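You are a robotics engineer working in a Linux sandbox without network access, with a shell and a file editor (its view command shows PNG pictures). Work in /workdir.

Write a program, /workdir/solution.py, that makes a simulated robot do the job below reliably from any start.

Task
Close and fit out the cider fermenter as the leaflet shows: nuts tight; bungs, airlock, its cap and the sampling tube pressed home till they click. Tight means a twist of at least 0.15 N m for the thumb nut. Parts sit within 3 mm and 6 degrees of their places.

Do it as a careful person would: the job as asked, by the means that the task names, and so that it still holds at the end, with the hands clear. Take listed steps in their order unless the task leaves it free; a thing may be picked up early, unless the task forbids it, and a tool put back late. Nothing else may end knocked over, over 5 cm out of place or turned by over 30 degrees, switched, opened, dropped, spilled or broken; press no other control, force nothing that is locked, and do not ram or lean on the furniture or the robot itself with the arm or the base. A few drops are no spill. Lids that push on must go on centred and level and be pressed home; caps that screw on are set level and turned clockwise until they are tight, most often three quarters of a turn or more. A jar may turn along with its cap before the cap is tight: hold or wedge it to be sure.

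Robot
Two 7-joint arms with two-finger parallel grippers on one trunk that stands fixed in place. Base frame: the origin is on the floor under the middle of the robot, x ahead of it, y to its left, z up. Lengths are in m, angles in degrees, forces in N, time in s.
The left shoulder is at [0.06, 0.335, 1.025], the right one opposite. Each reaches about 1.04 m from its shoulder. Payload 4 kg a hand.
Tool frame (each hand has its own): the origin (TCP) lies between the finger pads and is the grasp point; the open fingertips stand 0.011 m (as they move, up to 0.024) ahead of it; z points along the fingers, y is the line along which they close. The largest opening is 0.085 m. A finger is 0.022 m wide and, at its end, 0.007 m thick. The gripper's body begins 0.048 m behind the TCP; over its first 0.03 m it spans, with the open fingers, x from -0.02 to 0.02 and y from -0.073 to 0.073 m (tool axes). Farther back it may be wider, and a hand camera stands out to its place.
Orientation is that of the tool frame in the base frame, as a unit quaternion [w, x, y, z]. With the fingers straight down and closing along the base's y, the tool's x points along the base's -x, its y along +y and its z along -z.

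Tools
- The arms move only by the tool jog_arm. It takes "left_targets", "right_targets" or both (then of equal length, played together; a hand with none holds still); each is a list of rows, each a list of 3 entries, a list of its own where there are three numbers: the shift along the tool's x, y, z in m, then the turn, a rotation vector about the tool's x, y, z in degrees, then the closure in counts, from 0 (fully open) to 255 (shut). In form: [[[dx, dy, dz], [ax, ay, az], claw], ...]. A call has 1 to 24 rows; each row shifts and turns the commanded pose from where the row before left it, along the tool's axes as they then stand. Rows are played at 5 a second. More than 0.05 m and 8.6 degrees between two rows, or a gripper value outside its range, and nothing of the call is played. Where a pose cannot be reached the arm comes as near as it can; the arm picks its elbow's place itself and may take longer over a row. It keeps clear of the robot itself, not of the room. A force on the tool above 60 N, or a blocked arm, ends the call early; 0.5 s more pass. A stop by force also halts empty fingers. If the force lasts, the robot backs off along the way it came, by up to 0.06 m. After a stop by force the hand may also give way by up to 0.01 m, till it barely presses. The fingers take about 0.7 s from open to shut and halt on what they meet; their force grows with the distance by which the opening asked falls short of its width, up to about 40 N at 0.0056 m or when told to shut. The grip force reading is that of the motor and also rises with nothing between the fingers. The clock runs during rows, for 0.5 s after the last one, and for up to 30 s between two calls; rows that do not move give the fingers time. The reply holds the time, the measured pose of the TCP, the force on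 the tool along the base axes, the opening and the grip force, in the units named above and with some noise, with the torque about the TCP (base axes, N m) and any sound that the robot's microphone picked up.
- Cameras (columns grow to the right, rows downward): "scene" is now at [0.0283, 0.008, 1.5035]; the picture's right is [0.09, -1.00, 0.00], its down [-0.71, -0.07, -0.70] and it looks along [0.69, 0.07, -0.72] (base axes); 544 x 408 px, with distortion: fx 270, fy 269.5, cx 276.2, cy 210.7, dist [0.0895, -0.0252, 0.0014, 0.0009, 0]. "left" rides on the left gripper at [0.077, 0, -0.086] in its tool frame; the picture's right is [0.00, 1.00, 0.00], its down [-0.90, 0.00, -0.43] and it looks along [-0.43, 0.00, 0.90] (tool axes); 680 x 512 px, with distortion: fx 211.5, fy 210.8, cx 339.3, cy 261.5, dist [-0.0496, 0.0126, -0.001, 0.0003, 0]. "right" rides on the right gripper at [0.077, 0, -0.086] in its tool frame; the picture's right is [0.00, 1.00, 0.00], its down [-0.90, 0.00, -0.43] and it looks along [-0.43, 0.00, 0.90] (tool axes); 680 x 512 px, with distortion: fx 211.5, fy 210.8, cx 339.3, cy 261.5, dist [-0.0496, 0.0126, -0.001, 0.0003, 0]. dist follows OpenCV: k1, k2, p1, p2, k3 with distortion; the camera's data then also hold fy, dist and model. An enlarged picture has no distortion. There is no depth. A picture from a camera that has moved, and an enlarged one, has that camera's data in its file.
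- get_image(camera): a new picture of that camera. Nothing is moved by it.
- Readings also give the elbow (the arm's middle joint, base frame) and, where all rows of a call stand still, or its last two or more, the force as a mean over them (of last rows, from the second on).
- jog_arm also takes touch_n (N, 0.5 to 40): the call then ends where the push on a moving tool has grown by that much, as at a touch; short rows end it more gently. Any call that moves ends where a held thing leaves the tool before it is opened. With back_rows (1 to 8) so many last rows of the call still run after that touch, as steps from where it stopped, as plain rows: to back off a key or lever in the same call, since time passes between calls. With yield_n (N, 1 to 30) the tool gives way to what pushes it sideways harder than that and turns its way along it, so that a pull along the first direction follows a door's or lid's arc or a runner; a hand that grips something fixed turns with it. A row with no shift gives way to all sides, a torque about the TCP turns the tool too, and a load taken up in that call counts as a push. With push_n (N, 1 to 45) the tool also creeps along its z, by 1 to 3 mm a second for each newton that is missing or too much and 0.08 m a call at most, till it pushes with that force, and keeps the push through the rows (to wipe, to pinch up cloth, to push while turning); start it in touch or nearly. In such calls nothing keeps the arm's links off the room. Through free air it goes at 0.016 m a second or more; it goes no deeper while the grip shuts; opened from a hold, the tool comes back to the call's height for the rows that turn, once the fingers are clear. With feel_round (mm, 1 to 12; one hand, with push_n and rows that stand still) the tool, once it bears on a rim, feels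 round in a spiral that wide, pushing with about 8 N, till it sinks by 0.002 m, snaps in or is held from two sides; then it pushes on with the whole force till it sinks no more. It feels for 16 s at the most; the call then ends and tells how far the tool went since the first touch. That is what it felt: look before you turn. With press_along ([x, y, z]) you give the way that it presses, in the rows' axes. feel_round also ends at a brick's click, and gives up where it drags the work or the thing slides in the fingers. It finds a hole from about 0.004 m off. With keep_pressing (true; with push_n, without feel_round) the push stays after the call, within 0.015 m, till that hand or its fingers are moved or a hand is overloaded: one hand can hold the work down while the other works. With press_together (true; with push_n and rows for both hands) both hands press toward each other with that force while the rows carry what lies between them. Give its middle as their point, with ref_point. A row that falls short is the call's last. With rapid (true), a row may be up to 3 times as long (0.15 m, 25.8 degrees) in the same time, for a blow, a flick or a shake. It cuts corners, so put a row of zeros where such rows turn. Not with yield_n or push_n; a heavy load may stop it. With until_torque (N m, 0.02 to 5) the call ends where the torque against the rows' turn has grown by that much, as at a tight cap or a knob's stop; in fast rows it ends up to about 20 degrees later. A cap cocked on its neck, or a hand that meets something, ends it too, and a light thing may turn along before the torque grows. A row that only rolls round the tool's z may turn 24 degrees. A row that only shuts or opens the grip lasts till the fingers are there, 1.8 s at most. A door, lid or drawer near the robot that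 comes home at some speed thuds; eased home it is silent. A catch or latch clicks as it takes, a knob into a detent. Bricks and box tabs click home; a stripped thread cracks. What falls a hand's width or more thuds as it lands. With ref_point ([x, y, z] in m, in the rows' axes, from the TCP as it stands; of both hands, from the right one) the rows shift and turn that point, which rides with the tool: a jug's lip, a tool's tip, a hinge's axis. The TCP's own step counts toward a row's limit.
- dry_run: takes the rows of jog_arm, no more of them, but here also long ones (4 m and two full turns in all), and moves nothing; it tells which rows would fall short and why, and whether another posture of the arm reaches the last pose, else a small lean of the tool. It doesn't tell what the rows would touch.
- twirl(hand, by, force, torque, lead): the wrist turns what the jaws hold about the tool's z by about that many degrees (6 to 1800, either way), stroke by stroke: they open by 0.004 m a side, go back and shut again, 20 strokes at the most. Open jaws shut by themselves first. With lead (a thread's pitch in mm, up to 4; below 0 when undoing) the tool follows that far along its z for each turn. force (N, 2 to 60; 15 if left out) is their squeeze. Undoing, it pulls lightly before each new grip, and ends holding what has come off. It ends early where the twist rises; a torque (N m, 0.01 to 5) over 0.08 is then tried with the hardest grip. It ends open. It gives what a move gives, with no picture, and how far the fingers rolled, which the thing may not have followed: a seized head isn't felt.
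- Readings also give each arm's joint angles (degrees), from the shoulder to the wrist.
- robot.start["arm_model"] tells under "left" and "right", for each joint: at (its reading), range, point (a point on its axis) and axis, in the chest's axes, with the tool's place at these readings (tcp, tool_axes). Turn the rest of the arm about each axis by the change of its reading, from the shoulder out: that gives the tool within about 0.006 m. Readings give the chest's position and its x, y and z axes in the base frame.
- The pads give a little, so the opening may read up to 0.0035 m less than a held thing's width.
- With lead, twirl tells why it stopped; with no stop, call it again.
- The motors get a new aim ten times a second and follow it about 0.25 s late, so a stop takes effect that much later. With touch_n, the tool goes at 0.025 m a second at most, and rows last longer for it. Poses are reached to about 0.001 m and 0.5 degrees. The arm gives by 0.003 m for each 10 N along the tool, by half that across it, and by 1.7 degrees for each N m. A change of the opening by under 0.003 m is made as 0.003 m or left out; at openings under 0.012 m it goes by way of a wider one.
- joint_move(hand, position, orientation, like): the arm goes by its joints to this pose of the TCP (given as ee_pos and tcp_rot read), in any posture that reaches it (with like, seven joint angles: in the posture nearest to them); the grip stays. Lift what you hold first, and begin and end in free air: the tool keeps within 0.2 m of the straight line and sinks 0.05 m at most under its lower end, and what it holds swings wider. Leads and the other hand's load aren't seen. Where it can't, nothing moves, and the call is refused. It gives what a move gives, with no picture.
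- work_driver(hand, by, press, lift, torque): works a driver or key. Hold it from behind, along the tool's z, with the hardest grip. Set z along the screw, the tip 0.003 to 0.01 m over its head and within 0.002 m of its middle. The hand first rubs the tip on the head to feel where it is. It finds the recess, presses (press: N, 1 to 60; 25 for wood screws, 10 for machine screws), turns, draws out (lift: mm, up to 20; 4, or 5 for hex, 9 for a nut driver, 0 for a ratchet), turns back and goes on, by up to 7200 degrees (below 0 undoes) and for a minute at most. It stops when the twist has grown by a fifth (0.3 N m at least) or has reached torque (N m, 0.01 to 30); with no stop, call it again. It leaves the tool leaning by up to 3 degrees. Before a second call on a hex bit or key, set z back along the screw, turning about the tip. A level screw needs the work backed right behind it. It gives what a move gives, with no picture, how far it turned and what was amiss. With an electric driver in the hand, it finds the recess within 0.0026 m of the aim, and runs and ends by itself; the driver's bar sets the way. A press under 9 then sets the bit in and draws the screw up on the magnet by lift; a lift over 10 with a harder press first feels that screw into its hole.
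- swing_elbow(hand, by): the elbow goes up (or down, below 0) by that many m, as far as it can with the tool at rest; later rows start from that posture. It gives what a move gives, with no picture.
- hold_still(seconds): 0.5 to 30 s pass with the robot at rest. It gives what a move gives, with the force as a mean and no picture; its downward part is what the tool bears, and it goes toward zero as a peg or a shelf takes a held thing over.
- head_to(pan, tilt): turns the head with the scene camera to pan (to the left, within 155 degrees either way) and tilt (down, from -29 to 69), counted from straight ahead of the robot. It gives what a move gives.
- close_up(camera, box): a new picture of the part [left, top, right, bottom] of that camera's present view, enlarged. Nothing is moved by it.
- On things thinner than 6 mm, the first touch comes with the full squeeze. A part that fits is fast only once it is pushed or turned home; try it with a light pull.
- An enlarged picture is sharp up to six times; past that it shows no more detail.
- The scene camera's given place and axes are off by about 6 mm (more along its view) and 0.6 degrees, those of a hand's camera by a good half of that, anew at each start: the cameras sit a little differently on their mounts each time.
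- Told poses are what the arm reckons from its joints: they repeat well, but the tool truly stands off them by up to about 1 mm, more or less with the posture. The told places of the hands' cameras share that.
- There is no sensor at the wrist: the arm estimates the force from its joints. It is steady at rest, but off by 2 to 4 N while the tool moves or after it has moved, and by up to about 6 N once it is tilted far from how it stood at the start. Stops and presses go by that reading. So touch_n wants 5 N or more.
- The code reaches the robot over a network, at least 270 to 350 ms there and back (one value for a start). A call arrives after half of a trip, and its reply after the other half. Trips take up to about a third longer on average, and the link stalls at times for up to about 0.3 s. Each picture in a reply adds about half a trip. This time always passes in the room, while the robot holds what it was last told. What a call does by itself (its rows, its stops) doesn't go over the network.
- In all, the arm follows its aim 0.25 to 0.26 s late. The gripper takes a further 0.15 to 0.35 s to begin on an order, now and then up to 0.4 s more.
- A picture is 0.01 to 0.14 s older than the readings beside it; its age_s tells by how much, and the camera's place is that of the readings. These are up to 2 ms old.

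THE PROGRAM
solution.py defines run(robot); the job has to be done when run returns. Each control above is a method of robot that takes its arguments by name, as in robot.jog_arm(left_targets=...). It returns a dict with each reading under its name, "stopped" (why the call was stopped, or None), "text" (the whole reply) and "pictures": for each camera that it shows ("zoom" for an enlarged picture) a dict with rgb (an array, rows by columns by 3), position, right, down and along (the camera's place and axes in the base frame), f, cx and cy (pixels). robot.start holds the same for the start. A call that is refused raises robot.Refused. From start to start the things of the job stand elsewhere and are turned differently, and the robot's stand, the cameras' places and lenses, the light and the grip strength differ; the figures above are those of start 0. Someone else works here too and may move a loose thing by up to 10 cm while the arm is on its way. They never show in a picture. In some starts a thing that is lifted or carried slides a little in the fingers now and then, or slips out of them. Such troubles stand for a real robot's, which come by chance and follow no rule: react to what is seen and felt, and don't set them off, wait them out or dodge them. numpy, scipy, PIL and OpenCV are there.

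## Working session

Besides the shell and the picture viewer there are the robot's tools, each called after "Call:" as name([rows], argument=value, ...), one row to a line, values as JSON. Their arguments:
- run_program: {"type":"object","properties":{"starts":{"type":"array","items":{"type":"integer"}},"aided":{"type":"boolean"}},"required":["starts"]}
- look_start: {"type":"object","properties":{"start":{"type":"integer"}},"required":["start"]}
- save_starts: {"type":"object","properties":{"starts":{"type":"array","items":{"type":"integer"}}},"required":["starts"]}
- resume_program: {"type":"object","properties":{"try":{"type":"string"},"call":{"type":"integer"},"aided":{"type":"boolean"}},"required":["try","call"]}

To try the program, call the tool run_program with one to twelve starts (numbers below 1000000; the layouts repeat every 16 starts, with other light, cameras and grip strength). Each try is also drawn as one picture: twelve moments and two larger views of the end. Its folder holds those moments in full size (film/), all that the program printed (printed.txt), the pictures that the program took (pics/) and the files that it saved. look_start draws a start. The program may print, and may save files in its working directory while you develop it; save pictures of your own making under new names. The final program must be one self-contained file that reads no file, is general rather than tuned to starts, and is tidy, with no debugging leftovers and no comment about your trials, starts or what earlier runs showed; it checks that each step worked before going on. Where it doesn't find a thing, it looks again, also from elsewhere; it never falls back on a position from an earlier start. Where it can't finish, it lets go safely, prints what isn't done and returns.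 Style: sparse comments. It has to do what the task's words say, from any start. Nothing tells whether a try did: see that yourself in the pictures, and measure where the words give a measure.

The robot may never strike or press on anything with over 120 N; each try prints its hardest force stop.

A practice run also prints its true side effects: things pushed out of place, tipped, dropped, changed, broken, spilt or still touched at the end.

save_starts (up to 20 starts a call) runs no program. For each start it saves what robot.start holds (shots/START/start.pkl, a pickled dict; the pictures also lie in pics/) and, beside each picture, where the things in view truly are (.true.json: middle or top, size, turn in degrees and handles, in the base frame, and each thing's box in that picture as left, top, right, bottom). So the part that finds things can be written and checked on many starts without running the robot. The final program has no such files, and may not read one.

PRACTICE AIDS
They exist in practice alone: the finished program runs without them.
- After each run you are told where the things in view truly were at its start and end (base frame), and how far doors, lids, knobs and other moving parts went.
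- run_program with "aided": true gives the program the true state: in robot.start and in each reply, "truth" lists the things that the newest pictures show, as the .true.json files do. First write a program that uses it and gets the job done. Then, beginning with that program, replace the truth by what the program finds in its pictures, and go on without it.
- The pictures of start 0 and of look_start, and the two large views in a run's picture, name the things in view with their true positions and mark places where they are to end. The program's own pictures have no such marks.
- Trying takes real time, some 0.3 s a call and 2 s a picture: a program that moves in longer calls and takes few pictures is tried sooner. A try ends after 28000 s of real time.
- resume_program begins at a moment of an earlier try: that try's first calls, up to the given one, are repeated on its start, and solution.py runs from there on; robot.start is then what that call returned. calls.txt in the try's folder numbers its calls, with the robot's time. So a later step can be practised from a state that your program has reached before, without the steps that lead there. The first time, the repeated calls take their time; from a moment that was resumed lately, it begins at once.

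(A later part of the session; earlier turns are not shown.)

```bash
cd /workdir && cat src/a_base.py src/b_shapes.py src/c_parts.py
```

```text
"""Closes and fits out the cider fermenter in the order of its leaflet."""
import copy
import re
from contextlib import suppress

import numpy as np
import cv2
from scipy import ndimage
from scipy.sparse.csgraph import dijkstra
from scipy.spatial import cKDTree
from scipy.spatial.distance import cdist
from scipy.spatial.transform import Rotation

UP = np.array([0.0, 0.0, 1.0])
HANDS = ("left", "right")
SIDE = {"left": 1.0, "right": -1.0}
OTHER = {"left": "right", "right": "left"}
MAX_GAP = 0.085
CAMERA_AT = np.array([0.077, 0.0, -0.086])
CAMERA_AXES = np.array([[0, -0.9023, -0.431], [1, 0, 0], [0, -0.431, 0.9023]])


class Trouble(Exception):
    """A step did not work out."""


class NoWay(Trouble):
    """An arm cannot get to its goal."""


class Refusal(Trouble):
    """The robot did not accept a call."""


# ---------------------------------------------------------------- geometry

def unit(v):
    v = np.asarray(v, float)
    return v / np.maximum(np.linalg.norm(v, axis=-1, keepdims=True), 1e-12)


def norm(v):
    return np.linalg.norm(v, axis=-1)


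def rot(axis, degrees):
    return Rotation.from_rotvec(unit(axis) * np.radians(degrees)[..., None]).as_matrix()


def rotvec(R):
    return Rotation.from_matrix(R).as_rotvec()


def pose(R=np.eye(3), p=(0, 0, 0)):
    T = np.zeros(np.broadcast_shapes(np.shape(R)[:-2], np.shape(p)[:-1]) + (4, 4))
    T[..., :3, :3], T[..., :3, 3], T[..., 3, 3] = R, p, 1
    return T


def inv(T):
    return np.linalg.inv(T)


def apply(T, points):
    """Points carried by one pose, or by each of many."""
    shift = T[..., None, :3, 3] if np.ndim(points) > 1 else T[..., :3, 3]
    return np.asarray(points) @ np.swapaxes(T[..., :3, :3], -1, -2) + shift


def shifted(T, by):
    T = T.copy()
    T[..., :3, 3] += by
    return T


def turned(T, R, about):
    return pose(R, about - R @ about) @ T


def angle(a, b):
    return np.degrees(np.arccos(np.clip(np.sum(unit(a) * unit(b), -1), -1, 1)))


def align(a, b):
    """The least rotation that takes direction a to direction b."""
    axis = np.cross(unit(a), unit(b))
    if norm(axis) < 1e-8:
        axis = np.cross(a, [0.6, 0.8, 0.01])
    return rot(axis, angle(a, b))


def heading(degrees):
    a = np.radians(degrees)
    return np.stack([np.cos(a), np.sin(a), np.zeros_like(a)], -1)


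def azimuth(v):
    return np.degrees(np.arctan2(v[..., 1], v[..., 0]))


def tool_axes(towards, tilt):
    """Fingers tilted from straight down towards an azimuth, the camera on that side."""
    return rot(UP, towards) @ rot([0, 1, 0], -tilt) @ np.diag([1.0, -1.0, -1.0])


def between(A, B, s):
    turn = Rotation.from_rotvec(s * rotvec(A[:3, :3].T @ B[:3, :3])).as_matrix()
    return pose(A[:3, :3] @ turn, A[:3, 3] + s * (B[:3, 3] - A[:3, 3]))


# ---------------------------------------------------------------- arms

def spin(axis, a):
    R = np.zeros(np.shape(a) + (3, 3))
    i, j = (axis + 1) % 3, (axis + 2) % 3
    R[..., axis, axis] = 1
    R[..., i, i] = R[..., j, j] = np.cos(a)
    R[..., j, i], R[..., i, j] = np.sin(a), -np.sin(a)
    return R


class Arm:
    """An ideal shoulder-elbow-wrist chain: enough to judge reach and to choose postures."""

    SWIVELS = np.radians(np.arange(-75, 76, 15.0))

    def __init__(self, hand, start):
        model = start["arm_model"][hand]
        points = np.array(model["point"])
        self.side = SIDE[hand]
        self.shoulder = np.array(start["chest position"]) + [*points[0, :2], points[1, 2]]
        self.upper, self.fore = norm(points[3] - points[1]), norm(points[5] - points[3])
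        self.tool = norm(np.array(model["tcp"]) - points[5])
        self.limits = np.array(model["range"])
        self.signs = np.array([-self.side, 1, self.side, 1, self.side, 1, self.side])

    def forward(self, joints):
        """Tool poses, elbows and wrists."""
        q = (np.radians(joints) * self.signs).T
        R = spin(2, q[0]) @ spin(1, q[1])
        elbow = self.shoulder + self.upper * R[..., 2]
        R = R @ spin(2, q[2]) @ spin(1, q[3])
        wrist = elbow + self.fore * R[..., 2]
        R = R @ spin(2, q[4]) @ spin(1, q[5]) @ spin(2, q[6] + np.pi)
        return pose(R, wrist + self.tool * R[..., 2]), elbow, wrist

    def slack(self, T):
        """How much farther the arm could stretch at these poses."""
        wrist = T[..., :3, 3] - self.tool * T[..., :3, 2]
        return self.upper + self.fore - norm(wrist - self.shoulder)

    def solve(self, T, near=None):
        """Best joint angles for each pose, and their cost (infinite if out of reach)."""
        T = np.reshape(T, (-1, 1, 4, 4))
        wrist = T[..., :3, 3] - self.tool * T[..., :3, 2] - self.shoulder
        span = norm(wrist)[..., None]
        d = wrist / span
        reach = np.minimum(span, self.upper + self.fore - 1e-4)
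        along = (self.upper ** 2 - self.fore ** 2 + reach ** 2) / (2 * reach)
        high = unit(UP - d * d[..., 2:])
        swivel = self.SWIVELS[None, :, None]
        out = np.cos(swivel) * high + np.sin(swivel) * self.side * np.cross(high, d)
        elbow = along * d + np.sqrt(np.maximum(self.upper ** 2 - along ** 2, 0)) * out
        u, f = unit(elbow), unit(reach * d - elbow)
        q1, q2 = np.arctan2(u[..., 1], u[..., 0]), np.arccos(u[..., 2])
        R = spin(2, q1) @ spin(1, q2)
        f = np.einsum("...ji,...j->...i", R, f)
        q3, q4 = np.arctan2(f[..., 1], f[..., 0]), np.arccos(np.clip(f[..., 2], -1, 1))
        W = np.swapaxes(R @ spin(2, q3) @ spin(1, q4), -1, -2) @ T[..., :3, :3]
        q5, q6 = np.arctan2(W[..., 1, 2], W[..., 0, 2]), np.arccos(np.clip(W[..., 2, 2], -1, 1))
        q7 = np.arctan2(W[..., 2, 1], -W[..., 2, 0]) - np.pi
        q = np.degrees(np.stack([q1, q2, q3, q4, q5, q6, q7], -1))
        q = np.concatenate([q, q * [1, 1, 1, 1, 1, -1, 1] + [0, 0, 0, 0, 180, 0, 180]], 1)
        q = (q * self.signs + 180) % 360 - 180
        margin = np.minimum(q - self.limits[:, 0], self.limits[:, 1] - q)
        cost = (np.maximum(1 - margin / [40, 20, 40, 15, 40, 15, 40], 0) ** 2).sum(-1) * 2
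        cost += np.tile((np.degrees(self.SWIVELS) - 15) / 90, 2) ** 2
        cost += ((q[..., 4] / 180) ** 2 + (q[..., 6] / 180) ** 2) * 0.5
        cost += np.maximum(1 - np.abs(q[..., 5]) / 25, 0) + 0.3 * (q[..., 5] < 0)
        if near is not None:
            cost += np.abs(q - near).max(-1) / 150
        cost[(margin.min(-1) < 1.5) | (span[..., 0] > self.upper + self.fore - 0.001)] = np.inf
        best, rows = cost.argmin(1), np.arange(len(q))
        return q[rows, best], cost[rows, best]


# ---------------------------------------------------------------- shapes (given in mm, kept in m)

class Piece:
    """A solid made from a plane figure."""

    CELL = 0.0002

    def draw(self, figure):
        self.low = figure.min(0) - 3 * self.CELL
        size = ((figure.max(0) - self.low) / self.CELL).astype(int) + 5
        mask = np.zeros(size[::-1], np.uint8)
        cv2.fillPoly(mask, [np.round((figure - self.low) / self.CELL * 16).astype(np.int32)], 1, shift=4)
        self.mask = ndimage.binary_erosion(mask, iterations=2)

    def within(self, a, b):
        i = np.clip(((b - self.low[1]) / self.CELL + 0.5).astype(int), 0, self.mask.shape[0] - 1)
        j = np.clip(((a - self.low[0]) / self.CELL + 0.5).astype(int), 0, self.mask.shape[1] - 1)
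        return self.mask[i, j]

    def crossed(self, points, rays, ends):
        """Which of these stretches of rays pass through the piece."""
        mid = np.sum((self.middle - points) * rays, -1)
        half = np.sqrt(np.maximum(self.radius ** 2 - norm(self.middle - points) ** 2 + mid ** 2, 0))
        slope = np.where(np.abs(rays[:, 2]) < 1e-6, 1e-6, rays[:, 2])
        levels = np.sort((self.heights - points[:, 2:]) / slope[:, None], 1)
        t0 = np.maximum(np.maximum(mid - half, levels[:, 0]), 0.0)
        t1 = np.minimum(np.minimum(mid + half, levels[:, 1]), ends)
        hit = t1 > t0
        if hit.any():
            t = t0[hit, None] + (t1 - t0)[hit, None] * np.linspace(0.02, 0.98, 26)
            hit[hit] = self.holds(points[hit, None] + t[..., None] * rays[hit, None]).any(1)
        return hit


def along_outline(corners, spacing):
    """Points and directions along a polyline."""
    steps = np.diff(corners, axis=0)
    marks = np.concatenate([[0], np.cumsum(norm(steps))])
    count = max(int(marks[-1] / spacing + 0.5123), 1)
    s = (np.arange(count) + 0.5) / count * marks[-1]
    k = np.searchsorted(marks, s) - 1
    return corners[k] + unit(steps[k]) * (s - marks[k])[:, None], unit(steps[k])


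class Round(Piece):
    """A solid of revolution: (radius, height) corners, from its underside outward and up."""

    def __init__(self, profile, colour=None, at=(0, 0), lines=(), quiet=(), plain=False):
        p = self.profile = np.array(profile, float) / 1000
        self.colour, self.at = colour, np.array([*at, 0]) / 1000
        self.heights = np.array([p[:, 1].min(), p[:, 1].max()])
        self.middle = self.at + UP * self.heights.mean()
        self.radius = np.hypot(p[:, 0].max(), np.ptp(self.heights) / 2)
        self.draw(np.where(p == [0, np.inf], [-0.001, 0], p))
        steps = np.roll(p, -1, 0) - p
        bent = (angle(steps, np.roll(steps, 1, 0)) > 25) & (not plain)
        self.circles = [c for k, c in enumerate(p) if bent[k] and c[0] > 0 and k not in quiet]
        self.circles += [np.array(c) / 1000 for c in lines]
        self.walls = [(a, d) for a, d in zip(p, steps) if d[1] > 0.0012 and a[0] > 0 and not plain]

    def holds(self, P):
        return self.within(np.hypot(P[..., 0] - self.at[0], P[..., 1] - self.at[1]), P[..., 2])

    def edges(self, eye, spacing):
        eye = eye - self.at
        facing, points, tangents = azimuth(eye), [np.zeros((0, 3))], [np.zeros((0, 3))]
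        for r, z in self.circles:
            count = max(int(2 * np.pi * r / spacing), 6)
            out = heading(facing + (np.arange(count) + 0.5) * 360 / count)
            points.append(r * out + z * UP)
            tangents.append(np.cross(UP, out))
        for a, d in self.walls:
            c = (a[0] - (a[1] - eye[2]) * d[0] / d[1]) / max(np.hypot(*eye[:2]), 1e-6)
            if abs(c) < 0.95:
                rz = along_outline(np.array([a, a + d]), spacing)[0]
                for out in heading(facing + np.degrees(np.arccos(c)) * np.array([1, -1])):
                    points.append(rz[:, :1] * out + rz[:, 1:] * UP)
                    tangents.append(np.tile(unit(d[0] * out + d[1] * UP), (len(rz), 1)))
        return np.vstack(points) + self.at, np.vstack(tangents)

    def skin(self, spacing):
        points = []
        for a, b in zip(self.profile, np.roll(self.profile, -1, 0)):
            if max(a[0], b[0]) > 0:
                for r, z in np.linspace(a, b, int(norm(b - a) / spacing) + 1, endpoint=False):
                    count = int(2 * np.pi * r / spacing) + 3
                    points.append(r * heading(np.arange(count) * 360 / count) + z * UP)
        return np.vstack(points) + self.at


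class Slab(Piece):
    """An outline between two heights, with a bore in its middle."""

    CELL = 0.0003

    def __init__(self, outline, bottom, top, colour=None, bore=0):
        self.outline, self.colour, self.bore = np.array(outline, float) / 1000, colour, bore / 1000
        self.heights = np.array([bottom, top]) / 1000
        self.middle = np.array([*(self.outline.min(0) + self.outline.max(0)) / 2, self.heights.mean()])
        self.radius = np.hypot(norm(self.outline - self.middle[:2]).max(), np.ptp(self.heights) / 2)
        self.draw(self.outline)

    def holds(self, P):
        level = np.abs(P[..., 2] - self.middle[2]) < np.ptp(self.heights) / 2 - 0.0003
        return level & self.within(P[..., 0], P[..., 1]) & (norm(P[..., :2]) >= self.bore)

    def edges(self, eye, spacing):
        xy, d = along_outline(np.vstack([self.outline, self.outline[:1]]), spacing)
        points = [np.column_stack([xy, np.full(len(xy), z)]) for z in self.heights]
        return np.vstack(points), np.tile(np.column_stack([d, np.zeros(len(d))]), (2, 1))

    def skin(self, spacing):
        low, high = self.outline.min(0), self.outline.max(0)
        x, y = np.meshgrid(np.arange(low[0], high[0], spacing), np.arange(low[1], high[1], spacing))
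        inside = self.within(x, y) & (np.hypot(x, y) >= self.bore)
        face = np.column_stack([x[inside], y[inside], np.full(inside.sum(), self.heights[1])])
        return np.vstack([face, self.edges(UP, spacing)[0]])


class Shape:
    def __init__(self, *pieces):
        self.pieces, self.skins, self.sketches = pieces, {}, {}
        points = self.skin(0.004)
        self.middle = (points.min(0) + points.max(0)) / 2
        self.radius = norm(points - self.middle).max()
        self.height = points[:, 2].max()
        self.round = all(isinstance(p, Round) and not p.at.any() for p in pieces)
        self.hollow = self.round and self.radius > 3 * self.height
        self.main = max((p for p in pieces if p.colour), key=lambda p: p.mask.shape[1] * p.CELL, default=None)
        self.solid = not self.hollow and any(p.colour != "wood" for p in pieces)

    def skin(self, grain):
        if grain not in self.skins:
            self.skins[grain] = np.vstack([p.skin(grain) for p in self.pieces])
        return self.skins[grain]

    def hides(self, points, eye):
        rays, hidden = unit(eye - points), np.zeros(len(points), bool)
        near = norm(np.cross(self.middle - points, rays)) < self.radius
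        if near.any():
            for piece in self.pieces:
                hidden[near] |= piece.crossed(points[near], rays[near], norm(eye - points[near]))
        return hidden

    def edges(self, eye, spacing):
        """Points on the edges that show from the eye, and the edges' directions there."""
        points, tangents = map(np.vstack, zip(*[p.edges(eye, spacing) for p in self.pieces]))
        seen = ~self.hides(points, eye)
        return points[seen], tangents[seen]

    def patches(self, eye, count):
        """Points well inside the coloured faces that show from the eye, and their colours."""
        points, colours = [], []
        for piece in (p for p in self.pieces if p.colour):
            P = np.random.default_rng(0).permutation(piece.skin(self.radius / 14))[:10 * count]
            P = P[~self.hides(P, eye)]
            rays = unit(eye - P)
            across = unit(np.cross(rays, [0.1, 0.2, 1]))
            for aside in (across, -across, np.cross(rays, across), np.cross(across, rays)):
                inside = piece.crossed(P + 0.0012 * aside - 0.02 * rays, rays, np.full(len(P), 0.03))
                P = np.where(inside[:, None], P, np.nan)
            points.append(P[np.isfinite(P[:, 0])][:count if piece is self.main else count // 2])
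            colours += [piece.colour] * len(points[-1])
        return np.vstack(points), np.array(colours)

    def lumps(self, T):
        return [apply(T, p.skin(p.radius / 4)) for p in self.pieces]

    def sketch(self, eye):
        """A few edge points and coloured points, as seen from about that side."""
        R = spin(2, np.arctan2(eye[1], eye[0]) * self.round)
        side = tuple(np.round(unit((eye - self.middle) @ R) * (10 if self.round else 5)))
        if side not in self.sketches:
            eye = self.middle + unit(side) * max(0.35, 3 * self.radius)
            points, tangents = self.edges(eye, self.radius / 20)
            step = len(points) // 90 + 1
            self.sketches[side] = (points[::step], tangents[::step], *self.patches(eye, 24))
        *vectors, colours = self.sketches[side]
        return (*[v @ R.T for v in vectors], colours)


class Group(Shape):
    """Shapes that stand fast together."""

    def __init__(self, members):
        self.members = members
        super().__init__()

    def skin(self, grain):
        return np.vstack([apply(T, shape.skin(grain)) for shape, T in self.members])

    def hides(self, points, eye):
        return np.any([shape.hides(apply(inv(T), points), apply(inv(T), eye)) for shape, T in self.members], 0)

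    def edges(self, eye, spacing):
        found = [(shape.edges(apply(inv(T), eye), spacing), T) for shape, T in self.members]
        points = np.vstack([apply(T, p) for (p, _), T in found])
        seen = ~self.hides(points, eye)
        return points[seen], np.vstack([d @ T[:3, :3].T for (_, d), T in found])[seen]


def arc(centre, radius, first, last, count=9):
    return (np.array(centre) + radius * heading(np.linspace(first, last, count))[:, :2]).tolist()


def rod(radius, bottom, top, **more):
    return Round([(0, bottom), (radius, bottom), (radius, top), (0, top)], **more)


def eared_disc(radius, ear, stud, pin):
    """The outline of the lid, and of the flange under it."""
    slant, neck = np.degrees(np.arctan2(stud, pin)), np.degrees(np.arcsin(ear / radius))
    return (arc((0, 0), radius, 180 + neck, 360 - neck, 40) + arc((stud, 0), ear, -90, slant)
            + arc((0, pin), ear, slant, 180 - slant) + arc((-stud, 0), ear, 180 - slant, 270))


# ---------------------------------------------------------------- the things of the job

SEAT, LID_LEVEL, STUD_TOP, BOARD = 0.1456, 0.1546, 0.172, 0.010
STUDS = np.array([[-0.083, 0, 0], [0.083, 0, 0]])
LID_PLATE, PORT_TOP, PLUG, BUNG_HEIGHT = 0.008, 0.0185, 0.014, 0.027
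PORTS = {"red": (90, 16.5, 11.0), "blue": (210, 14.8, 9.4), "yellow": (330, 13.05, 7.7)}
BOARD_HALF = np.array([0.135, 0.14])
HOLDERS = {"red": (-105, 19, 11.5), "blue": (-53, 17, 9.9), "yellow": (-1, 15.7, 8.2)}
NUTS = ("first nut", "second nut")


def port_at(colour):
    return 0.031 * heading(float(PORTS[colour][0]))


def make_jar():
    flange = Slab(eared_disc(70, 14, 83, 80), 131.8, 145.6, "white", bore=62)
    rim = Round([(48.7, 131.8), (66, 131.8), (66, 148.6), (62.5, 148.6), (60.7, 146.6), (60.7, 145.6), (48.7, 145.6)],
                "white", quiet=(0, 1, 4), lines=[(66, 145.6)])
    pin = Round([(0, 145.6), (3.86, 145.6), (3.86, 172), (2.5, 175), (0, 175)], "black", (0, 80), quiet=(2,))
    pieces = [flange, rim, pin, rod(64, 0, 130, plain=True)]
    for at in STUDS[:, :2] * 1000:
        stud = [(0, 154.6), (3, 154.6), (3, 170.4), (2, 171.9), (0, 171.9)]
        pieces += [rod(9, 145.6, 154.6, at=at), Round(stud, at=at, quiet=(2,), lines=[(3, 160.9)])]
    jar = Shape(*pieces)
    jar.main, jar.hollow = rim, True
    return jar


def make_lid():
    pieces = [Slab(eared_disc(66, 14, 83, 80), 0, 8.1, "white")]
    for colour, (_, outer, inner) in PORTS.items():
        collar = [(inner, 8.1), (outer, 8.1), (outer, 18.5), (inner + 0.8, 18.5), (inner, 17.7)]
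        pieces.append(Round(collar, at=port_at(colour)[:2] * 1000, quiet=(0, 3), lines=[(outer, 12.5)]))
    for at, r in (((-83, 0), 3.64), ((83, 0), 3.64), ((0, 80), 4.6)):
        pieces.append(Round([(r, 7), (r + 1, 7), (r + 1, 8.1), (r, 8.1)], at=at, quiet=(0, 1, 2)))
    return Shape(*pieces)


def make_board(*posts):
    corners = BOARD_HALF * [[-1, -1], [1, -1], [1, 1], [-1, 1]] * 1000
    pieces = [Round([(bore, 10), (r, 10), (r, top), (bore, top)], "wood", at, quiet=(0,)) for at, r, bore, top in posts]
    return Shape(Slab(corners, 0, 10, "board"), *pieces)


def make_bung(colour, head, bore):
    plug = PORTS[colour][2]
    profile = [(bore, 0), (plug - 1.8, 0), (plug, 6), (plug, 14), (head, 14), (head, 26), (head - 1, 27),
               (bore + 1.5, 27), (bore, 25.1)]
    return Shape(Round(profile, colour, quiet=(0,)))


def make_shapes():
    nut = Shape(Round([(3.3, 0), (7, 0), (7, 6), (3.3, 6)], "brass", quiet=(3,)),
                Round([(3.3, 6), (12.9, 6), (12.9, 18), (3.3, 18)], "black", quiet=(0,)))
    body = [(0, 0), (2.4, 0), (4, 2.6), (4, 23), (6.7, 23), (16, 29), (16, 66), (14.5, 66), (14.5, 32), (4, 32),
            (4, 71.2), (2.6, 74), (0, 74)]
    shapes = {
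        "jar": make_jar(),
        "lid board": make_board(*[((x, -95), r, bore, 25) for x, r, bore in HOLDERS.values()]),
        "airlock board": make_board(((-95, 0), 11, 4.5, 80), ((-95, 90), 9.6, 2.8, 80), ((-95, -90), 11.5, 4.8, 34)),
        "lid": make_lid(),
        "seal ring": Shape(Round([(50.3, 0), (60.2, 0), (60.2, 8.8), (50.3, 8.8)], "orange")),
        "airlock cap": Shape(Round([(16.4, 0), (19.5, 0), (19.5, 22.6), (18.1, 24), (0, 24), (0, 21), (16.4, 21)], "red")),
        "red bung": make_bung("red", 15, 4.45),
        "blue bung": make_bung("blue", 12.9, 2.4),
        "yellow bung": make_bung("yellow", 11.3, 3.9),
        "bell": Shape(Round([(8.4, 0), (9.6, 0), (9.6, 34), (0, 34), (0, 31), (8.4, 31)], "green", lines=[(9.6, 31)])),
        "sampling tube": Shape(Round([(0, 0), (2.4, 0), (3.5, 2.5), (3.5, 88), (0, 88)], quiet=(3,)),
                               Round([(0, 88), (8, 88), (8, 107), (5, 110), (0, 110)], "black"),
                               Round([(0, 110), (3.6, 110), (3.6, 114.5), (2.6, 120), (0, 120)])),
        "airlock body": Shape(Round(body, "pale", quiet=(2, 8, 9, 10), lines=[(16, 32)])),
        "thermometer": Shape(Round([(0, 0), (1.2, 0), (1.95, 2.5), (1.95, 95), (0, 95)], "pale", quiet=(2,)), rod(6.2, 95, 104),
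                             Round([(0, 104), (18.9, 104), (18.9, 115), (17.9, 116), (0, 116)], "pale", lines=[(17, 116)], quiet=(3,))),
    }
    return {**shapes, **{name: nut for name in NUTS}}


class Fitting:
    """Where a part belongs on the one that takes it, how deep it goes in, and where it may be held.

    Bands are (bottom, top, width) or (bottom, top, width, x, y); spares serve only to pass the part to the other hand.
    The fingers stay above the part's level "keep", and let go of it "drop" above its place; it may stick "rest" above that.
    A part that clicks home has a level and an opening at which the fingertips can press on it."""

    def __init__(self, parent, at, entry, keep, bands, spares=(), lean=60, drop=0.0, rest=0.0, pressed=()):
        self.parent, self.at, self.entry, self.keep = parent, pose(p=at), entry / 1000, keep / 1000
        self.bands, self.spares, self.lean, self.drop, self.rest = list(bands), list(spares), lean, drop / 1000, rest / 1000
        self.pressed = [size / 1000 for size in pressed]


def make_fittings():
    collars = [(8.1, 18.5, 2 * PORTS[c][1], *port_at(c)[:2] * 1000) for c in PORTS]
    fittings = {
        "seal ring": Fitting("jar", UP * SEAT, 3, 1.5, [(0, 8.8, 11.2, 0, 54.6)], lean=30, drop=2.5),
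        "lid": Fitting("jar", UP * LID_LEVEL, 20.4, 8.1, collars, lean=40),
    }
    for name, stud in zip(NUTS, STUDS):
        fittings[name] = Fitting("jar", stud + UP * (LID_LEVEL + LID_PLATE), 9.4, 0, [(6, 18, 27)], [(0, 6, 14)], lean=20, rest=6)
    for colour, head in (("red", 30), ("blue", 25.8), ("yellow", 22.6)):
        fittings[colour + " bung"] = Fitting("lid", port_at(colour) + UP * (PORT_TOP - PLUG), 14, 14.5, [(14, 26, head)],
                                             [(5, 14, 2 * PORTS[colour][2])], rest=11.5, pressed=(27, 13))
    stem = [(z, z + 28, 4) for z in (12, 40, 68)]
    fittings.update({
        "airlock body": Fitting("red bung", UP * 0.0036, 23.4, 24, [(29, 50, 32), (45, 66, 32)], [(3, 23, 8)],
                                rest=18, pressed=(66, 24)),
        "bell": Fitting("airlock body", UP * 0.043, 23, 21, [(17, 34, 19.2)], [(0, 17, 19.2)], lean=70, drop=3),
        "airlock cap": Fitting("airlock body", UP * 0.0595, 6.5, -5, [(0, 23, 39)], rest=5, pressed=(24, 13)),
        "thermometer": Fitting("blue bung", UP * -0.068, 95, 96, [(104, 116, 38)], stem, lean=70),
        "sampling tube": Fitting("yellow bung", UP * -0.062, 89, 89, [(88, 107, 16)], [(z, z + 28, 7) for z in (30, 58)],
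                                 rest=8, pressed=(120, 0)),
    })
    return fittings
```

```bash
cd /workdir && cat src/d_fit.py src/e_find.py
```

```text
# ---------------------------------------------------------------- fitting shapes to pictures

# Ranges of log(red / green), log(green / blue) and log brightness, all against white.
COLOURS = {
    "red": (0.7, 9, -0.4, 0.42, -3, 1), "orange": (0.5, 1.4, 0.3, 1.3, -2.2, 1), "yellow": (0, 0.55, 0.62, 9, -2, 1),
    "green": (-9, -0.18, 0.05, 2, -2.8, 1), "blue": (-9, 0, -9, -0.3, -3, 1), "black": (-0.3, 0.3, -0.35, 0.25, -9, -1.0),
    "brass": (0.1, 0.9, 0.3, 9, -3, 1), "pale": (-0.3, 0.07, -0.2, 0.09, -1.3, 1),
    "white": (-0.08, 0.07, -0.1, 0.09, -0.8, 1), "board": (0.01, 0.15, 0.1, 0.3, -1.2, 0.5), "wood": (0.1, 0.45, 0.17, 0.7, -1.6, 0.5),
    "cloth": (0.35, 9, -0.3, 0.2, -2.2, 1),
}
MAP_CORNER, MAP_SIZE = np.array([0.42, -0.75]), np.array([0.75, 1.5])


def sample(image, uv):
    uv = uv.astype(np.float32)
    flat = uv.reshape(len(uv), -1, 2)
    out = cv2.remap(image, flat[..., 0], flat[..., 1], cv2.INTER_LINEAR, borderMode=cv2.BORDER_REPLICATE)
    return out.reshape(uv.shape[:-1] + image.shape[2:])


class View:
    """An enlarged picture and the pose of its camera."""

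    def __init__(self, camera, picture, mount, hands=(), white=None):
        self.camera, self.rgb, self.white = camera, picture["rgb"], white
        self.hands = self.screens = list(hands)
        axes = np.column_stack([picture[k] for k in ("right", "down", "along")])
        self.T = pose(Rotation.from_matrix(axes).as_matrix(), picture["position"]) @ mount
        self.f, self.centre = picture["f"], np.array([picture["cx"], picture["cy"]])
        self.size = np.array(self.rgb.shape[1::-1])
        self.tone = cv2.GaussianBlur(np.log(self.rgb.astype(np.float32) + 20), (0, 0), 0.7)
        self.grains, self.masks = {}, {}

    @property
    def eye(self):
        return self.T[:3, 3]

    def project(self, P):
        x, y, z = self.T[:3, :3].T @ np.reshape(P, (-1, 3)).T - (self.eye @ self.T[:3, :3])[:, None]
        z = self.f / np.maximum(z, 1e-3)
        return np.stack([x * z + self.centre[0], y * z + self.centre[1]], -1).reshape(np.shape(P)[:-1] + (2,))

    def ray(self, uv):
        xy = (uv - self.centre) / self.f
        return unit(np.concatenate([xy, np.ones_like(xy[..., :1])], -1) @ self.T[:3, :3].T)

    def on_level(self, uv, z):
        d = self.ray(uv)
        return self.eye + d * (z - self.eye[2]) / np.minimum(d[..., 2:], -1e-3)

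    def pixel(self, P):
        """The size of a pixel at that place."""
        return max((P - self.eye) @ self.T[:3, 2], 0.02) / self.f

    def hues(self):
        red, green, blue = np.moveaxis(np.log(cv2.GaussianBlur(self.rgb, (0, 0), 1.0).astype(np.float32) + 6), -1, 0)
        return np.stack([red - green, green - blue, np.maximum(np.maximum(red, green), blue)], -1)

    def like(self, colour, uv=None):
        """How well the picture, or some points of it, match a colour: from 0 to 1."""
        if colour not in self.masks:
            hues, (low, high) = self.hues(), (np.reshape(COLOURS[colour], (3, 2)).T + self.white).astype(np.float32)
            a, b, c = np.moveaxis(np.minimum(hues - low, high - hues), -1, 0)
            self.masks[colour] = (255 * np.clip(0.5 + np.minimum(np.minimum(a, b), c) / 0.04, 0, 1)).astype(np.uint8)
        return (self.masks[colour] if uv is None else sample(self.masks[colour], uv)) / np.float32(255)

    def covered(self, screens):
        """The pixels that these things take up."""
        mask = np.zeros(self.rgb.shape[:2], np.uint8)
        for shape, T in screens:
            for corners in apply(T, shape.corners) if isinstance(shape, Gripper) else shape.lumps(T):
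                if ((corners - self.eye) @ self.T[:3, 2]).max() > 0.01:
                    cv2.fillConvexPoly(mask, cv2.convexHull(np.clip(self.project(corners), -9e3, 9e3).astype(np.int32)), 1)
        return mask > 0

    def patches(self, mask, level, area):
        """The convex hulls of the parts of a mask that are larger than that area, in square metres."""
        hulls = np.zeros(mask.shape, np.uint8)
        for contour in cv2.findContours(mask.astype(np.uint8), cv2.RETR_EXTERNAL, cv2.CHAIN_APPROX_SIMPLE)[0]:
            if cv2.contourArea(contour) > 200 and cv2.contourArea(self.on_level(contour[:, 0], level)[:, :2].astype(np.float32)) > area:
                cv2.fillConvexPoly(hulls, cv2.convexHull(contour), 1)
        return hulls > 0

    def grain(self, blur, uv):
        """How strongly edges run which way at these points, as vectors of the doubled angle."""
        blur = 1.4 ** round(np.log(max(blur, 1.0)) / np.log(1.4))
        if blur not in self.grains:
            tone = cv2.GaussianBlur(self.tone, (0, 0), min(blur / 2, 1.5))
            gx, gy = (cv2.Sobel(tone, cv2.CV_32F, *d, scale=1 / 8) for d in ((1, 0), (0, 1)))
            xx, xy, yy = ((a * b).sum(-1) for a, b in ((gx, gx), (gx, gy), (gy, gy)))
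            field = np.dstack([xx - yy, 2 * xy]) / (xx + yy + 0.02 ** 2)[..., None]
            self.grains[blur] = (cv2.GaussianBlur(field, (0, 0), blur) * 30000).astype(np.int16)
        return sample(self.grains[blur], uv) * np.float32(max(blur / 2, 1.0) / 30000)

    def framed(self, uv):
        u, v = uv[..., 0], uv[..., 1]
        return (u > 2) & (v > 2) & (u < self.size[0] - 3) & (v < self.size[1] - 3)

    def laid_flat(self, image, z, cell):
        """An image of bytes as a map, from 0 to 1, of the table top at that level; rows run along x."""
        K = np.array([[self.f, 0, self.centre[0]], [0, self.f, self.centre[1]], [0, 0, 1]])
        H = K @ self.T[:3, :3].T @ np.column_stack([[0, cell, 0], [cell, 0, 0], [*MAP_CORNER, z] - self.eye])
        return cv2.warpPerspective(image, H, tuple((MAP_SIZE / cell).astype(int)[::-1]), flags=cv2.WARP_INVERSE_MAP) / np.float32(255)

    def shows(self, P):
        seen = self.framed(self.project(P))
        for shape, T in self.screens:
            back = inv(T)
            seen[seen] = ~shape.hides(apply(back, P[seen]), apply(back, self.eye))
        return seen


def outline(view, shape, T, count=150):
    """Edge points that the view should show, where they fall in it, and the normals there."""
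    spacing = max(shape.radius * 6 / count, 2.5 * view.pixel(apply(T, shape.middle)))
    points, tangents = shape.edges(apply(inv(T), view.eye), spacing)
    P, D = apply(T, points), tangents @ T[:3, :3].T
    seen = view.shows(P)
    P, D = P[seen], D[seen]
    uv = view.project(P)
    step = view.project(P + D * spacing) - uv
    length = norm(step) * view.pixel(apply(T, shape.middle))
    return P, uv, unit(step) @ [[0, 1], [-1, 0]], length


def nearest_edges(view, uv, normals, reach):
    """Offset along each normal to the likeliest edge, and how clear that edge is."""
    steps = np.arange(-int(reach) - 3, int(reach) + 4.0)
    across = normals @ [[0, 1], [-1, 0]]
    line = uv[:, None] + steps[:, None] * normals[:, None]
    a, b, c = [sample(view.tone, line + s * across[:, None]) for s in (-1.5, 0, 1.5)]
    tone = (a + b + c) / 3
    slope = norm(tone[:, 2:] - tone[:, :-2]) / 2
    skew = norm(c - a)[:, 1:-1] / 3
    mid = slope[:, 1:-1]
    clear = np.maximum(mid - 1.5 * skew[:, 1:-1], 0)
    clear = clear ** 2 / (clear ** 2 + 0.025 ** 2)
    peak = (mid >= slope[:, :-2]) & (mid > slope[:, 2:])
    merit = peak * clear * mid ** 0.3 * np.exp(-0.5 * (steps[2:-2] / (0.6 * reach)) ** 2)
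    k, rows = merit.argmax(1), np.arange(len(uv))
    before, at, after = slope[rows, k], slope[rows, k + 1], slope[rows, k + 2]
    fine = np.clip(0.5 * (after - before) / np.maximum(2 * at - before - after, 1e-6), -0.5, 0.5)
    return steps[2:-2][k] + fine, clear[rows, k] * peak[rows, k]


def doubled(normals):
    return np.stack([normals[..., 0] ** 2 - normals[..., 1] ** 2, 2 * normals[..., 0] * normals[..., 1]], -1)


def best_shift(view, shape, T, reach, depth=0.0):
    """The shift, up to the reach across the view and the depth along it, that lays the shape best on the edges."""
    _, uv, normals, length = outline(view, shape, T)
    if len(uv) < 5:
        return np.zeros(3)
    middle = apply(T, shape.middle)
    pixel, centre, away = view.pixel(middle), view.project(middle), middle - view.eye
    steps = np.linspace(-1, 1, 25) * reach / pixel
    grid = np.stack(np.meshgrid(steps, steps), -1).reshape(-1, 2)
    blur, found = 0.7 * (steps[1] - steps[0]), []
    for farther in np.linspace(-1, 1, 7) * depth / norm(away) if depth else [0.0]:
        match = np.sum(view.grain(blur, centre + (uv - centre) / (1 + farther) + grid[:, None]) * doubled(normals), -1) @ length
        match *= 1 - 0.1 * (norm(grid) / steps[-1]) ** 2
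        found.append((match.max(), farther * away + view.T[:3, :2] @ grid[match.argmax()] * pixel))
    return max(found, key=lambda f: f[0])[1]


def twist(T, change, about):
    return shifted(turned(T, Rotation.from_rotvec(change[3:]).as_matrix(), about), change[:3])


def doubt(shift, tilt, turn=None, axes=np.eye(3)):
    """Weights that tie a pose to its first guess; shifts in m and angles in degrees, along the axes."""
    angles = np.radians(np.ones(3) * (tilt if turn is None else [tilt, tilt, turn]))
    W = np.zeros((6, 6))
    W[:3, :3] = axes @ np.diag(1 / (np.ones(3) * shift) ** 2) @ axes.T
    W[3:, 3:] = axes @ np.diag(1 / angles ** 2) @ axes.T
    return W


class Fit:
    """Moves a shape till its edges lie on those of the pictures.

    Each view may shift a little; with mounts, the cameras' seats are corrected too."""

    SLACK = {"left": 0.0005, "right": 0.0005, "scene": 0.002}

    def __init__(self, shape, T, views, ties, reaches=(3, 2, 1.2, 0.7, 0.5, 0.5), slack=1.0, mounts=None,
                 search=0.0, count=150):
        self.shape, self.views, self.T = shape, views, T
        cameras = sorted({v.camera for v in views}) if mounts else []
        size = 6 + 3 * len(views) + 6 * len(cameras)
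        shifts = [slice(6 + 3 * k, 9 + 3 * k) for k in range(len(views))]
        seats = {c: slice(size - 6 * k - 6, size - 6 * k) for k, c in enumerate(cameras)}
        prior, x = np.zeros((size, size)), np.zeros(size)
        prior[:6, :6] = ties
        for view, k in zip(views, shifts):
            prior[k, k] = np.eye(3) / (slack * self.SLACK[view.camera]) ** 2
        for camera, k in seats.items():
            prior[k, k] = doubt(0.006, 0.6) if camera == "scene" else doubt(0.003, 0.35)
        told = [v.T for v in views]
        if search:
            for view, k in zip(views, shifts):
                for reach in (search, search / 3):
                    x[k] -= best_shift(view, shape, shifted(T, -x[k]), reach, reach)
                view.T = shifted(view.T, x[k])
        for reach in reaches:
            H, g = prior.copy(), -prior @ x
            for view, k in zip(views, shifts):
                P, J, off, weight = self.measure(view, reach / 1000, count)
                rows = np.zeros((len(P), size))
                rows[:, :6] = np.hstack([J, np.cross(P - apply(self.T, shape.middle), J)])
                rows[:, k] = -J
                if mounts:
                    R = view.T[:3, :3]
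                    rows[:, seats[view.camera]] = -np.hstack([J @ R, np.cross(P - view.eye, J) @ R])
                H += rows.T @ (rows * weight[:, None])
                g += rows.T @ (off * weight)
            step = np.linalg.solve(H, g)
            x += step
            self.T = twist(self.T, step[:6], apply(self.T, shape.middle))
            for view, first, k in zip(views, told, shifts):
                seat = twist(np.eye(4), x[seats[view.camera]], np.zeros(3)) if mounts else np.eye(4)
                view.T = shifted(first @ seat, x[k])
        self.spread = np.linalg.inv(H)[:6, :6]
        self.judge(count)
        self.poses = [v.T for v in views]
        for view, first in zip(views, told):
            view.T = first
        for camera, k in seats.items():
            mounts[camera] = mounts[camera] @ twist(np.eye(4), x[k], np.zeros(3))

    def measure(self, view, reach, count):
        P, uv, normals, length = outline(view, self.shape, self.T, count)
        if len(P) < 5:
            return np.zeros((0, 3)), np.zeros((0, 3)), np.zeros(0), np.zeros(0)
        pixel = view.pixel(apply(self.T, self.shape.middle))
        reach = max(reach / pixel, 2.0)
        off, clear = nearest_edges(view, uv, normals, reach)
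        depth = (P - view.eye) @ view.T[:3, 2]
        J = np.column_stack([normals, -np.sum(normals * (uv - view.centre), 1) / view.f])
        J = J @ view.T[:3, :3].T * (view.f / depth)[:, None]
        noise = max(1.2, 0.0003 / pixel, 0.25 * reach)
        weight = clear * length / length.max() / (1 + (off / (0.4 * reach)) ** 2) / noise ** 2
        return P, J, off, weight

    def judge(self, count):
        """Notes the share of the edges that were found in each view."""
        self.shares, self.lengths, self.marks = [], [], []
        for view in self.views:
            P, uv, normals, length = outline(view, self.shape, self.T, count)
            found = np.zeros(len(P))
            if len(P):
                close = max(0.0003 / view.pixel(apply(self.T, self.shape.middle)), 0.9)
                off, clear = nearest_edges(view, uv, normals, 2 * close)
                found = clear * np.exp(-0.5 * (off / close) ** 2)
            self.lengths.append(length.sum())
            self.marks.append((P, found, length))
            self.shares.append(found @ length / max(length.sum(), 1e-9))
        self.share = np.dot(self.shares, self.lengths) / max(sum(self.lengths), 1e-9)

    def share_from(self, pivot):
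        """The share of the edges found, where those far from the pivot count more."""
        P, found, length = map(np.concatenate, zip(*self.marks))
        weights = length * (norm(P - pivot) + 0.01) ** 2
        return found @ weights / max(weights.sum(), 1e-12)

    def keep(self):
        """Leaves the views where they agree with the shape."""
        for view, T in zip(self.views, self.poses):
            view.T = T
        return self


# ---------------------------------------------------------------- finding shapes in pictures

def agreement(view, shape, poses, blur, screened=False):
    """How well edges and colours of the picture bear out each of some like poses, and how much of the shape shows."""
    first = poses[0]
    points, tangents, patches, colours = shape.sketch(apply(inv(first), view.eye))
    P, pixel = apply(first, points), view.pixel(apply(first, shape.middle))
    step = view.project(P + 0.001 * tangents @ first[:3, :3].T) - view.project(P)
    weights, shades = norm(step) / norm(step).sum(), np.full(len(patches), 1 / max(len(patches), 1))
    if screened:
        weights, shades = weights * view.shows(P), shades * view.shows(apply(first, patches))
    uv = view.project(apply(poses, points))
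    edges = (np.sum(view.grain(blur / pixel, uv) * doubled(unit(step)), -1) * view.framed(uv)) @ -weights
    uv, colour = view.project(apply(poses, patches)), np.zeros(len(poses))
    for name in set(colours):
        k = colours == name
        colour += (view.like(name, uv[:, k]) * view.framed(uv[:, k])) @ shades[k]
    return edges, colour, shades.sum()


def colour_factor(share):
    return np.minimum(share + 0.45, 1) * np.minimum(share / 0.25, 1)


def mouth_sign(views, shape, T):
    """Above zero if the ends of a cup are dark and light as its pose demands."""
    vote = 0.0
    for view in views:
        facing = unit(view.eye - apply(T, shape.middle)) @ T[:3, 2]
        end = apply(T, 0.003 * heading(np.arange(0, 360, 60.0)) + UP * shape.height * (facing > 0))
        wall = apply(T, shape.sketch(apply(inv(T), view.eye))[2])
        if view.shows(end).all() and len(wall):
            inside, around = (sample(view.hues()[..., 2], view.project(P)[None]) for P in (end, wall))
            vote += facing * np.clip(np.median(inside) - np.percentile(around, 80) + 0.45, -0.3, 0.3)
    return vote


def attitudes(shape):
    """Ways in which a shape may stand or lie."""
    if not shape.round:
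        return rot(UP, np.arange(0, 360, 6.0))
    step = 15 if shape.height > 0.05 else 30
    rings = [(8, 60)] if shape.hollow else [(25, 45), (55, 30), (85, step), (110, 30)]
    axes = [UP, *([] if shape.hollow else [-UP]), *[-sight(np.arange(0, 360.0, s), np.full(360 // s, t)) for t, s in rings]]
    return np.array([align(UP, axis) for axis in np.vstack(axes)])


def sight(towards, slant):
    """The direction that looks down, slanted towards an azimuth."""
    slant = np.radians(slant)[..., None]
    return heading(np.asarray(towards, float)) * np.sin(slant) - UP * np.cos(slant)


def spots(views, shape, supports, count):
    """Places where a patch of the shape's colour and size shows in all views that look there."""
    main = shape.main
    cell = max(0.003, main.radius / 10)
    r = np.hypot(*np.mgrid[-20:21, -20:21]) * cell / main.radius
    inner, outer = (np.abs(r - 0.9) < 0.1, np.abs(r - 0.5) < 0.2) if shape.hollow else (r < 0.6, np.abs(r - 1.5) < 0.35)
    kernel = (inner / inner.sum() - 0.8 * outer / outer.sum()).astype(np.float32)
    images = []
    for view in views:
        free = ~view.covered([(s, T) for s, T in view.screens if s.solid])
        if shape.round:
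            paper = view.patches(ndimage.binary_opening(free & (view.like("white") > 0.5), iterations=2), supports[0][0], 0.005)
            free &= ~ndimage.binary_dilation(paper, iterations=5)
        images.append((255 * np.dstack([view.like(main.colour) * free, free])).astype(np.uint8))
    rests = -((shape.skin(0.004) - main.middle) @ attitudes(shape)[:, 2].T).min(0)
    found = []
    for level, there in supports:
        for z in level + np.unique(np.round(rests / 0.008)) * 0.008:
            votes = sum(view.laid_flat(image, z, cell) for view, image in zip(views, images))
            merit = cv2.filter2D(votes[..., 0] / (votes[..., 1] + 1.5), -1, kernel)
            peaks = np.argwhere((merit == cv2.dilate(merit, np.ones((7, 7)))) & (merit > 0.06))
            places = np.column_stack([MAP_CORNER + peaks * cell, np.full(len(peaks), z)])
            found += [(merit[i, j], p) for (i, j), p, ok in zip(peaks, places, there(places)) if ok]
    kept = []
    for _, place in sorted(found, key=lambda f: -f[0]):
        if len(kept) < count and all(norm((place - p)[:2]) > 0.9 * main.radius for p in kept):
            kept.append(place)
    return kept


def guesses(views, shape, spot, supports):
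    """Likely poses of a shape near a spot, with their merits. Supports are levels and tests of where they lie."""
    main, found = shape.main, []
    steps = np.linspace(-1, 1, 9 if shape.round else 13) * main.radius * (0.6 if main.radius < 0.03 else 0.3)
    grid = np.stack(np.meshgrid(steps, steps, [0.0]), -1).reshape(-1, 3) + spot * (1, 1, 0)
    for R in attitudes(shape):
        rest = -((shape.skin(0.004) - main.middle) @ R[2]).min()
        places = [grid + UP * (level + rest) for level, there in supports if there(grid).any() and abs(level + rest - spot[2]) < 0.05]
        if places:
            poses = pose(R, np.vstack(places) - R @ main.middle)
            edges, colour, _ = np.mean([np.broadcast_arrays(*agreement(v, shape, poses, 0.8 * (steps[1] - steps[0]))) for v in views], 0)
            merit = (edges + 0.2) * (colour_factor(colour) + 0.3 * colour)
            found.append((merit.max(), poses[merit.argmax()]))
    return found


def distinct(shape, found, count):
    """The best guesses that differ in their attitudes."""
    kept, k = [], 2 if shape.round else 0
    for merit, T in sorted(found, key=lambda f: -f[0]):
        if merit > 0.08 and len(kept) < count and all(angle(K[:3, k], T[:3, k]) > 40 for K in kept):
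            kept.append(T)
    return kept


def home_in(shape, T, views, reach=0.006, turn=True):
    """Random steps, smaller and smaller, towards the pose that suits all views best."""
    dice = np.random.default_rng(1)
    for size in reach * np.array([1, 0.6, 0.35, 0.2]):
        pivot, steps = apply(T, shape.main.middle), dice.normal(size=(150, 3))
        steps[0] = 0
        for turning in {False, turn}:
            if turning:
                free = steps - np.outer(steps @ T[:3, 2], T[:3, 2]) if shape.round else steps * UP
                turns = Rotation.from_rotvec(free * min(size / shape.main.radius * 0.8, 0.3)).as_matrix()
                poses = turned(T, turns, apply(T, shape.main.middle))
            else:
                poses = shifted(np.tile(T, (len(steps), 1, 1)), steps * size * (1, 1, 1 if shape.round else 0.4))
            scores = [agreement(view, shape, poses, max(size / 2, 0.001), True) for view in views]
            T = poses[np.argmax(sum(edges + 0.7 * colour for edges, colour, _ in scores))]
    return T
```

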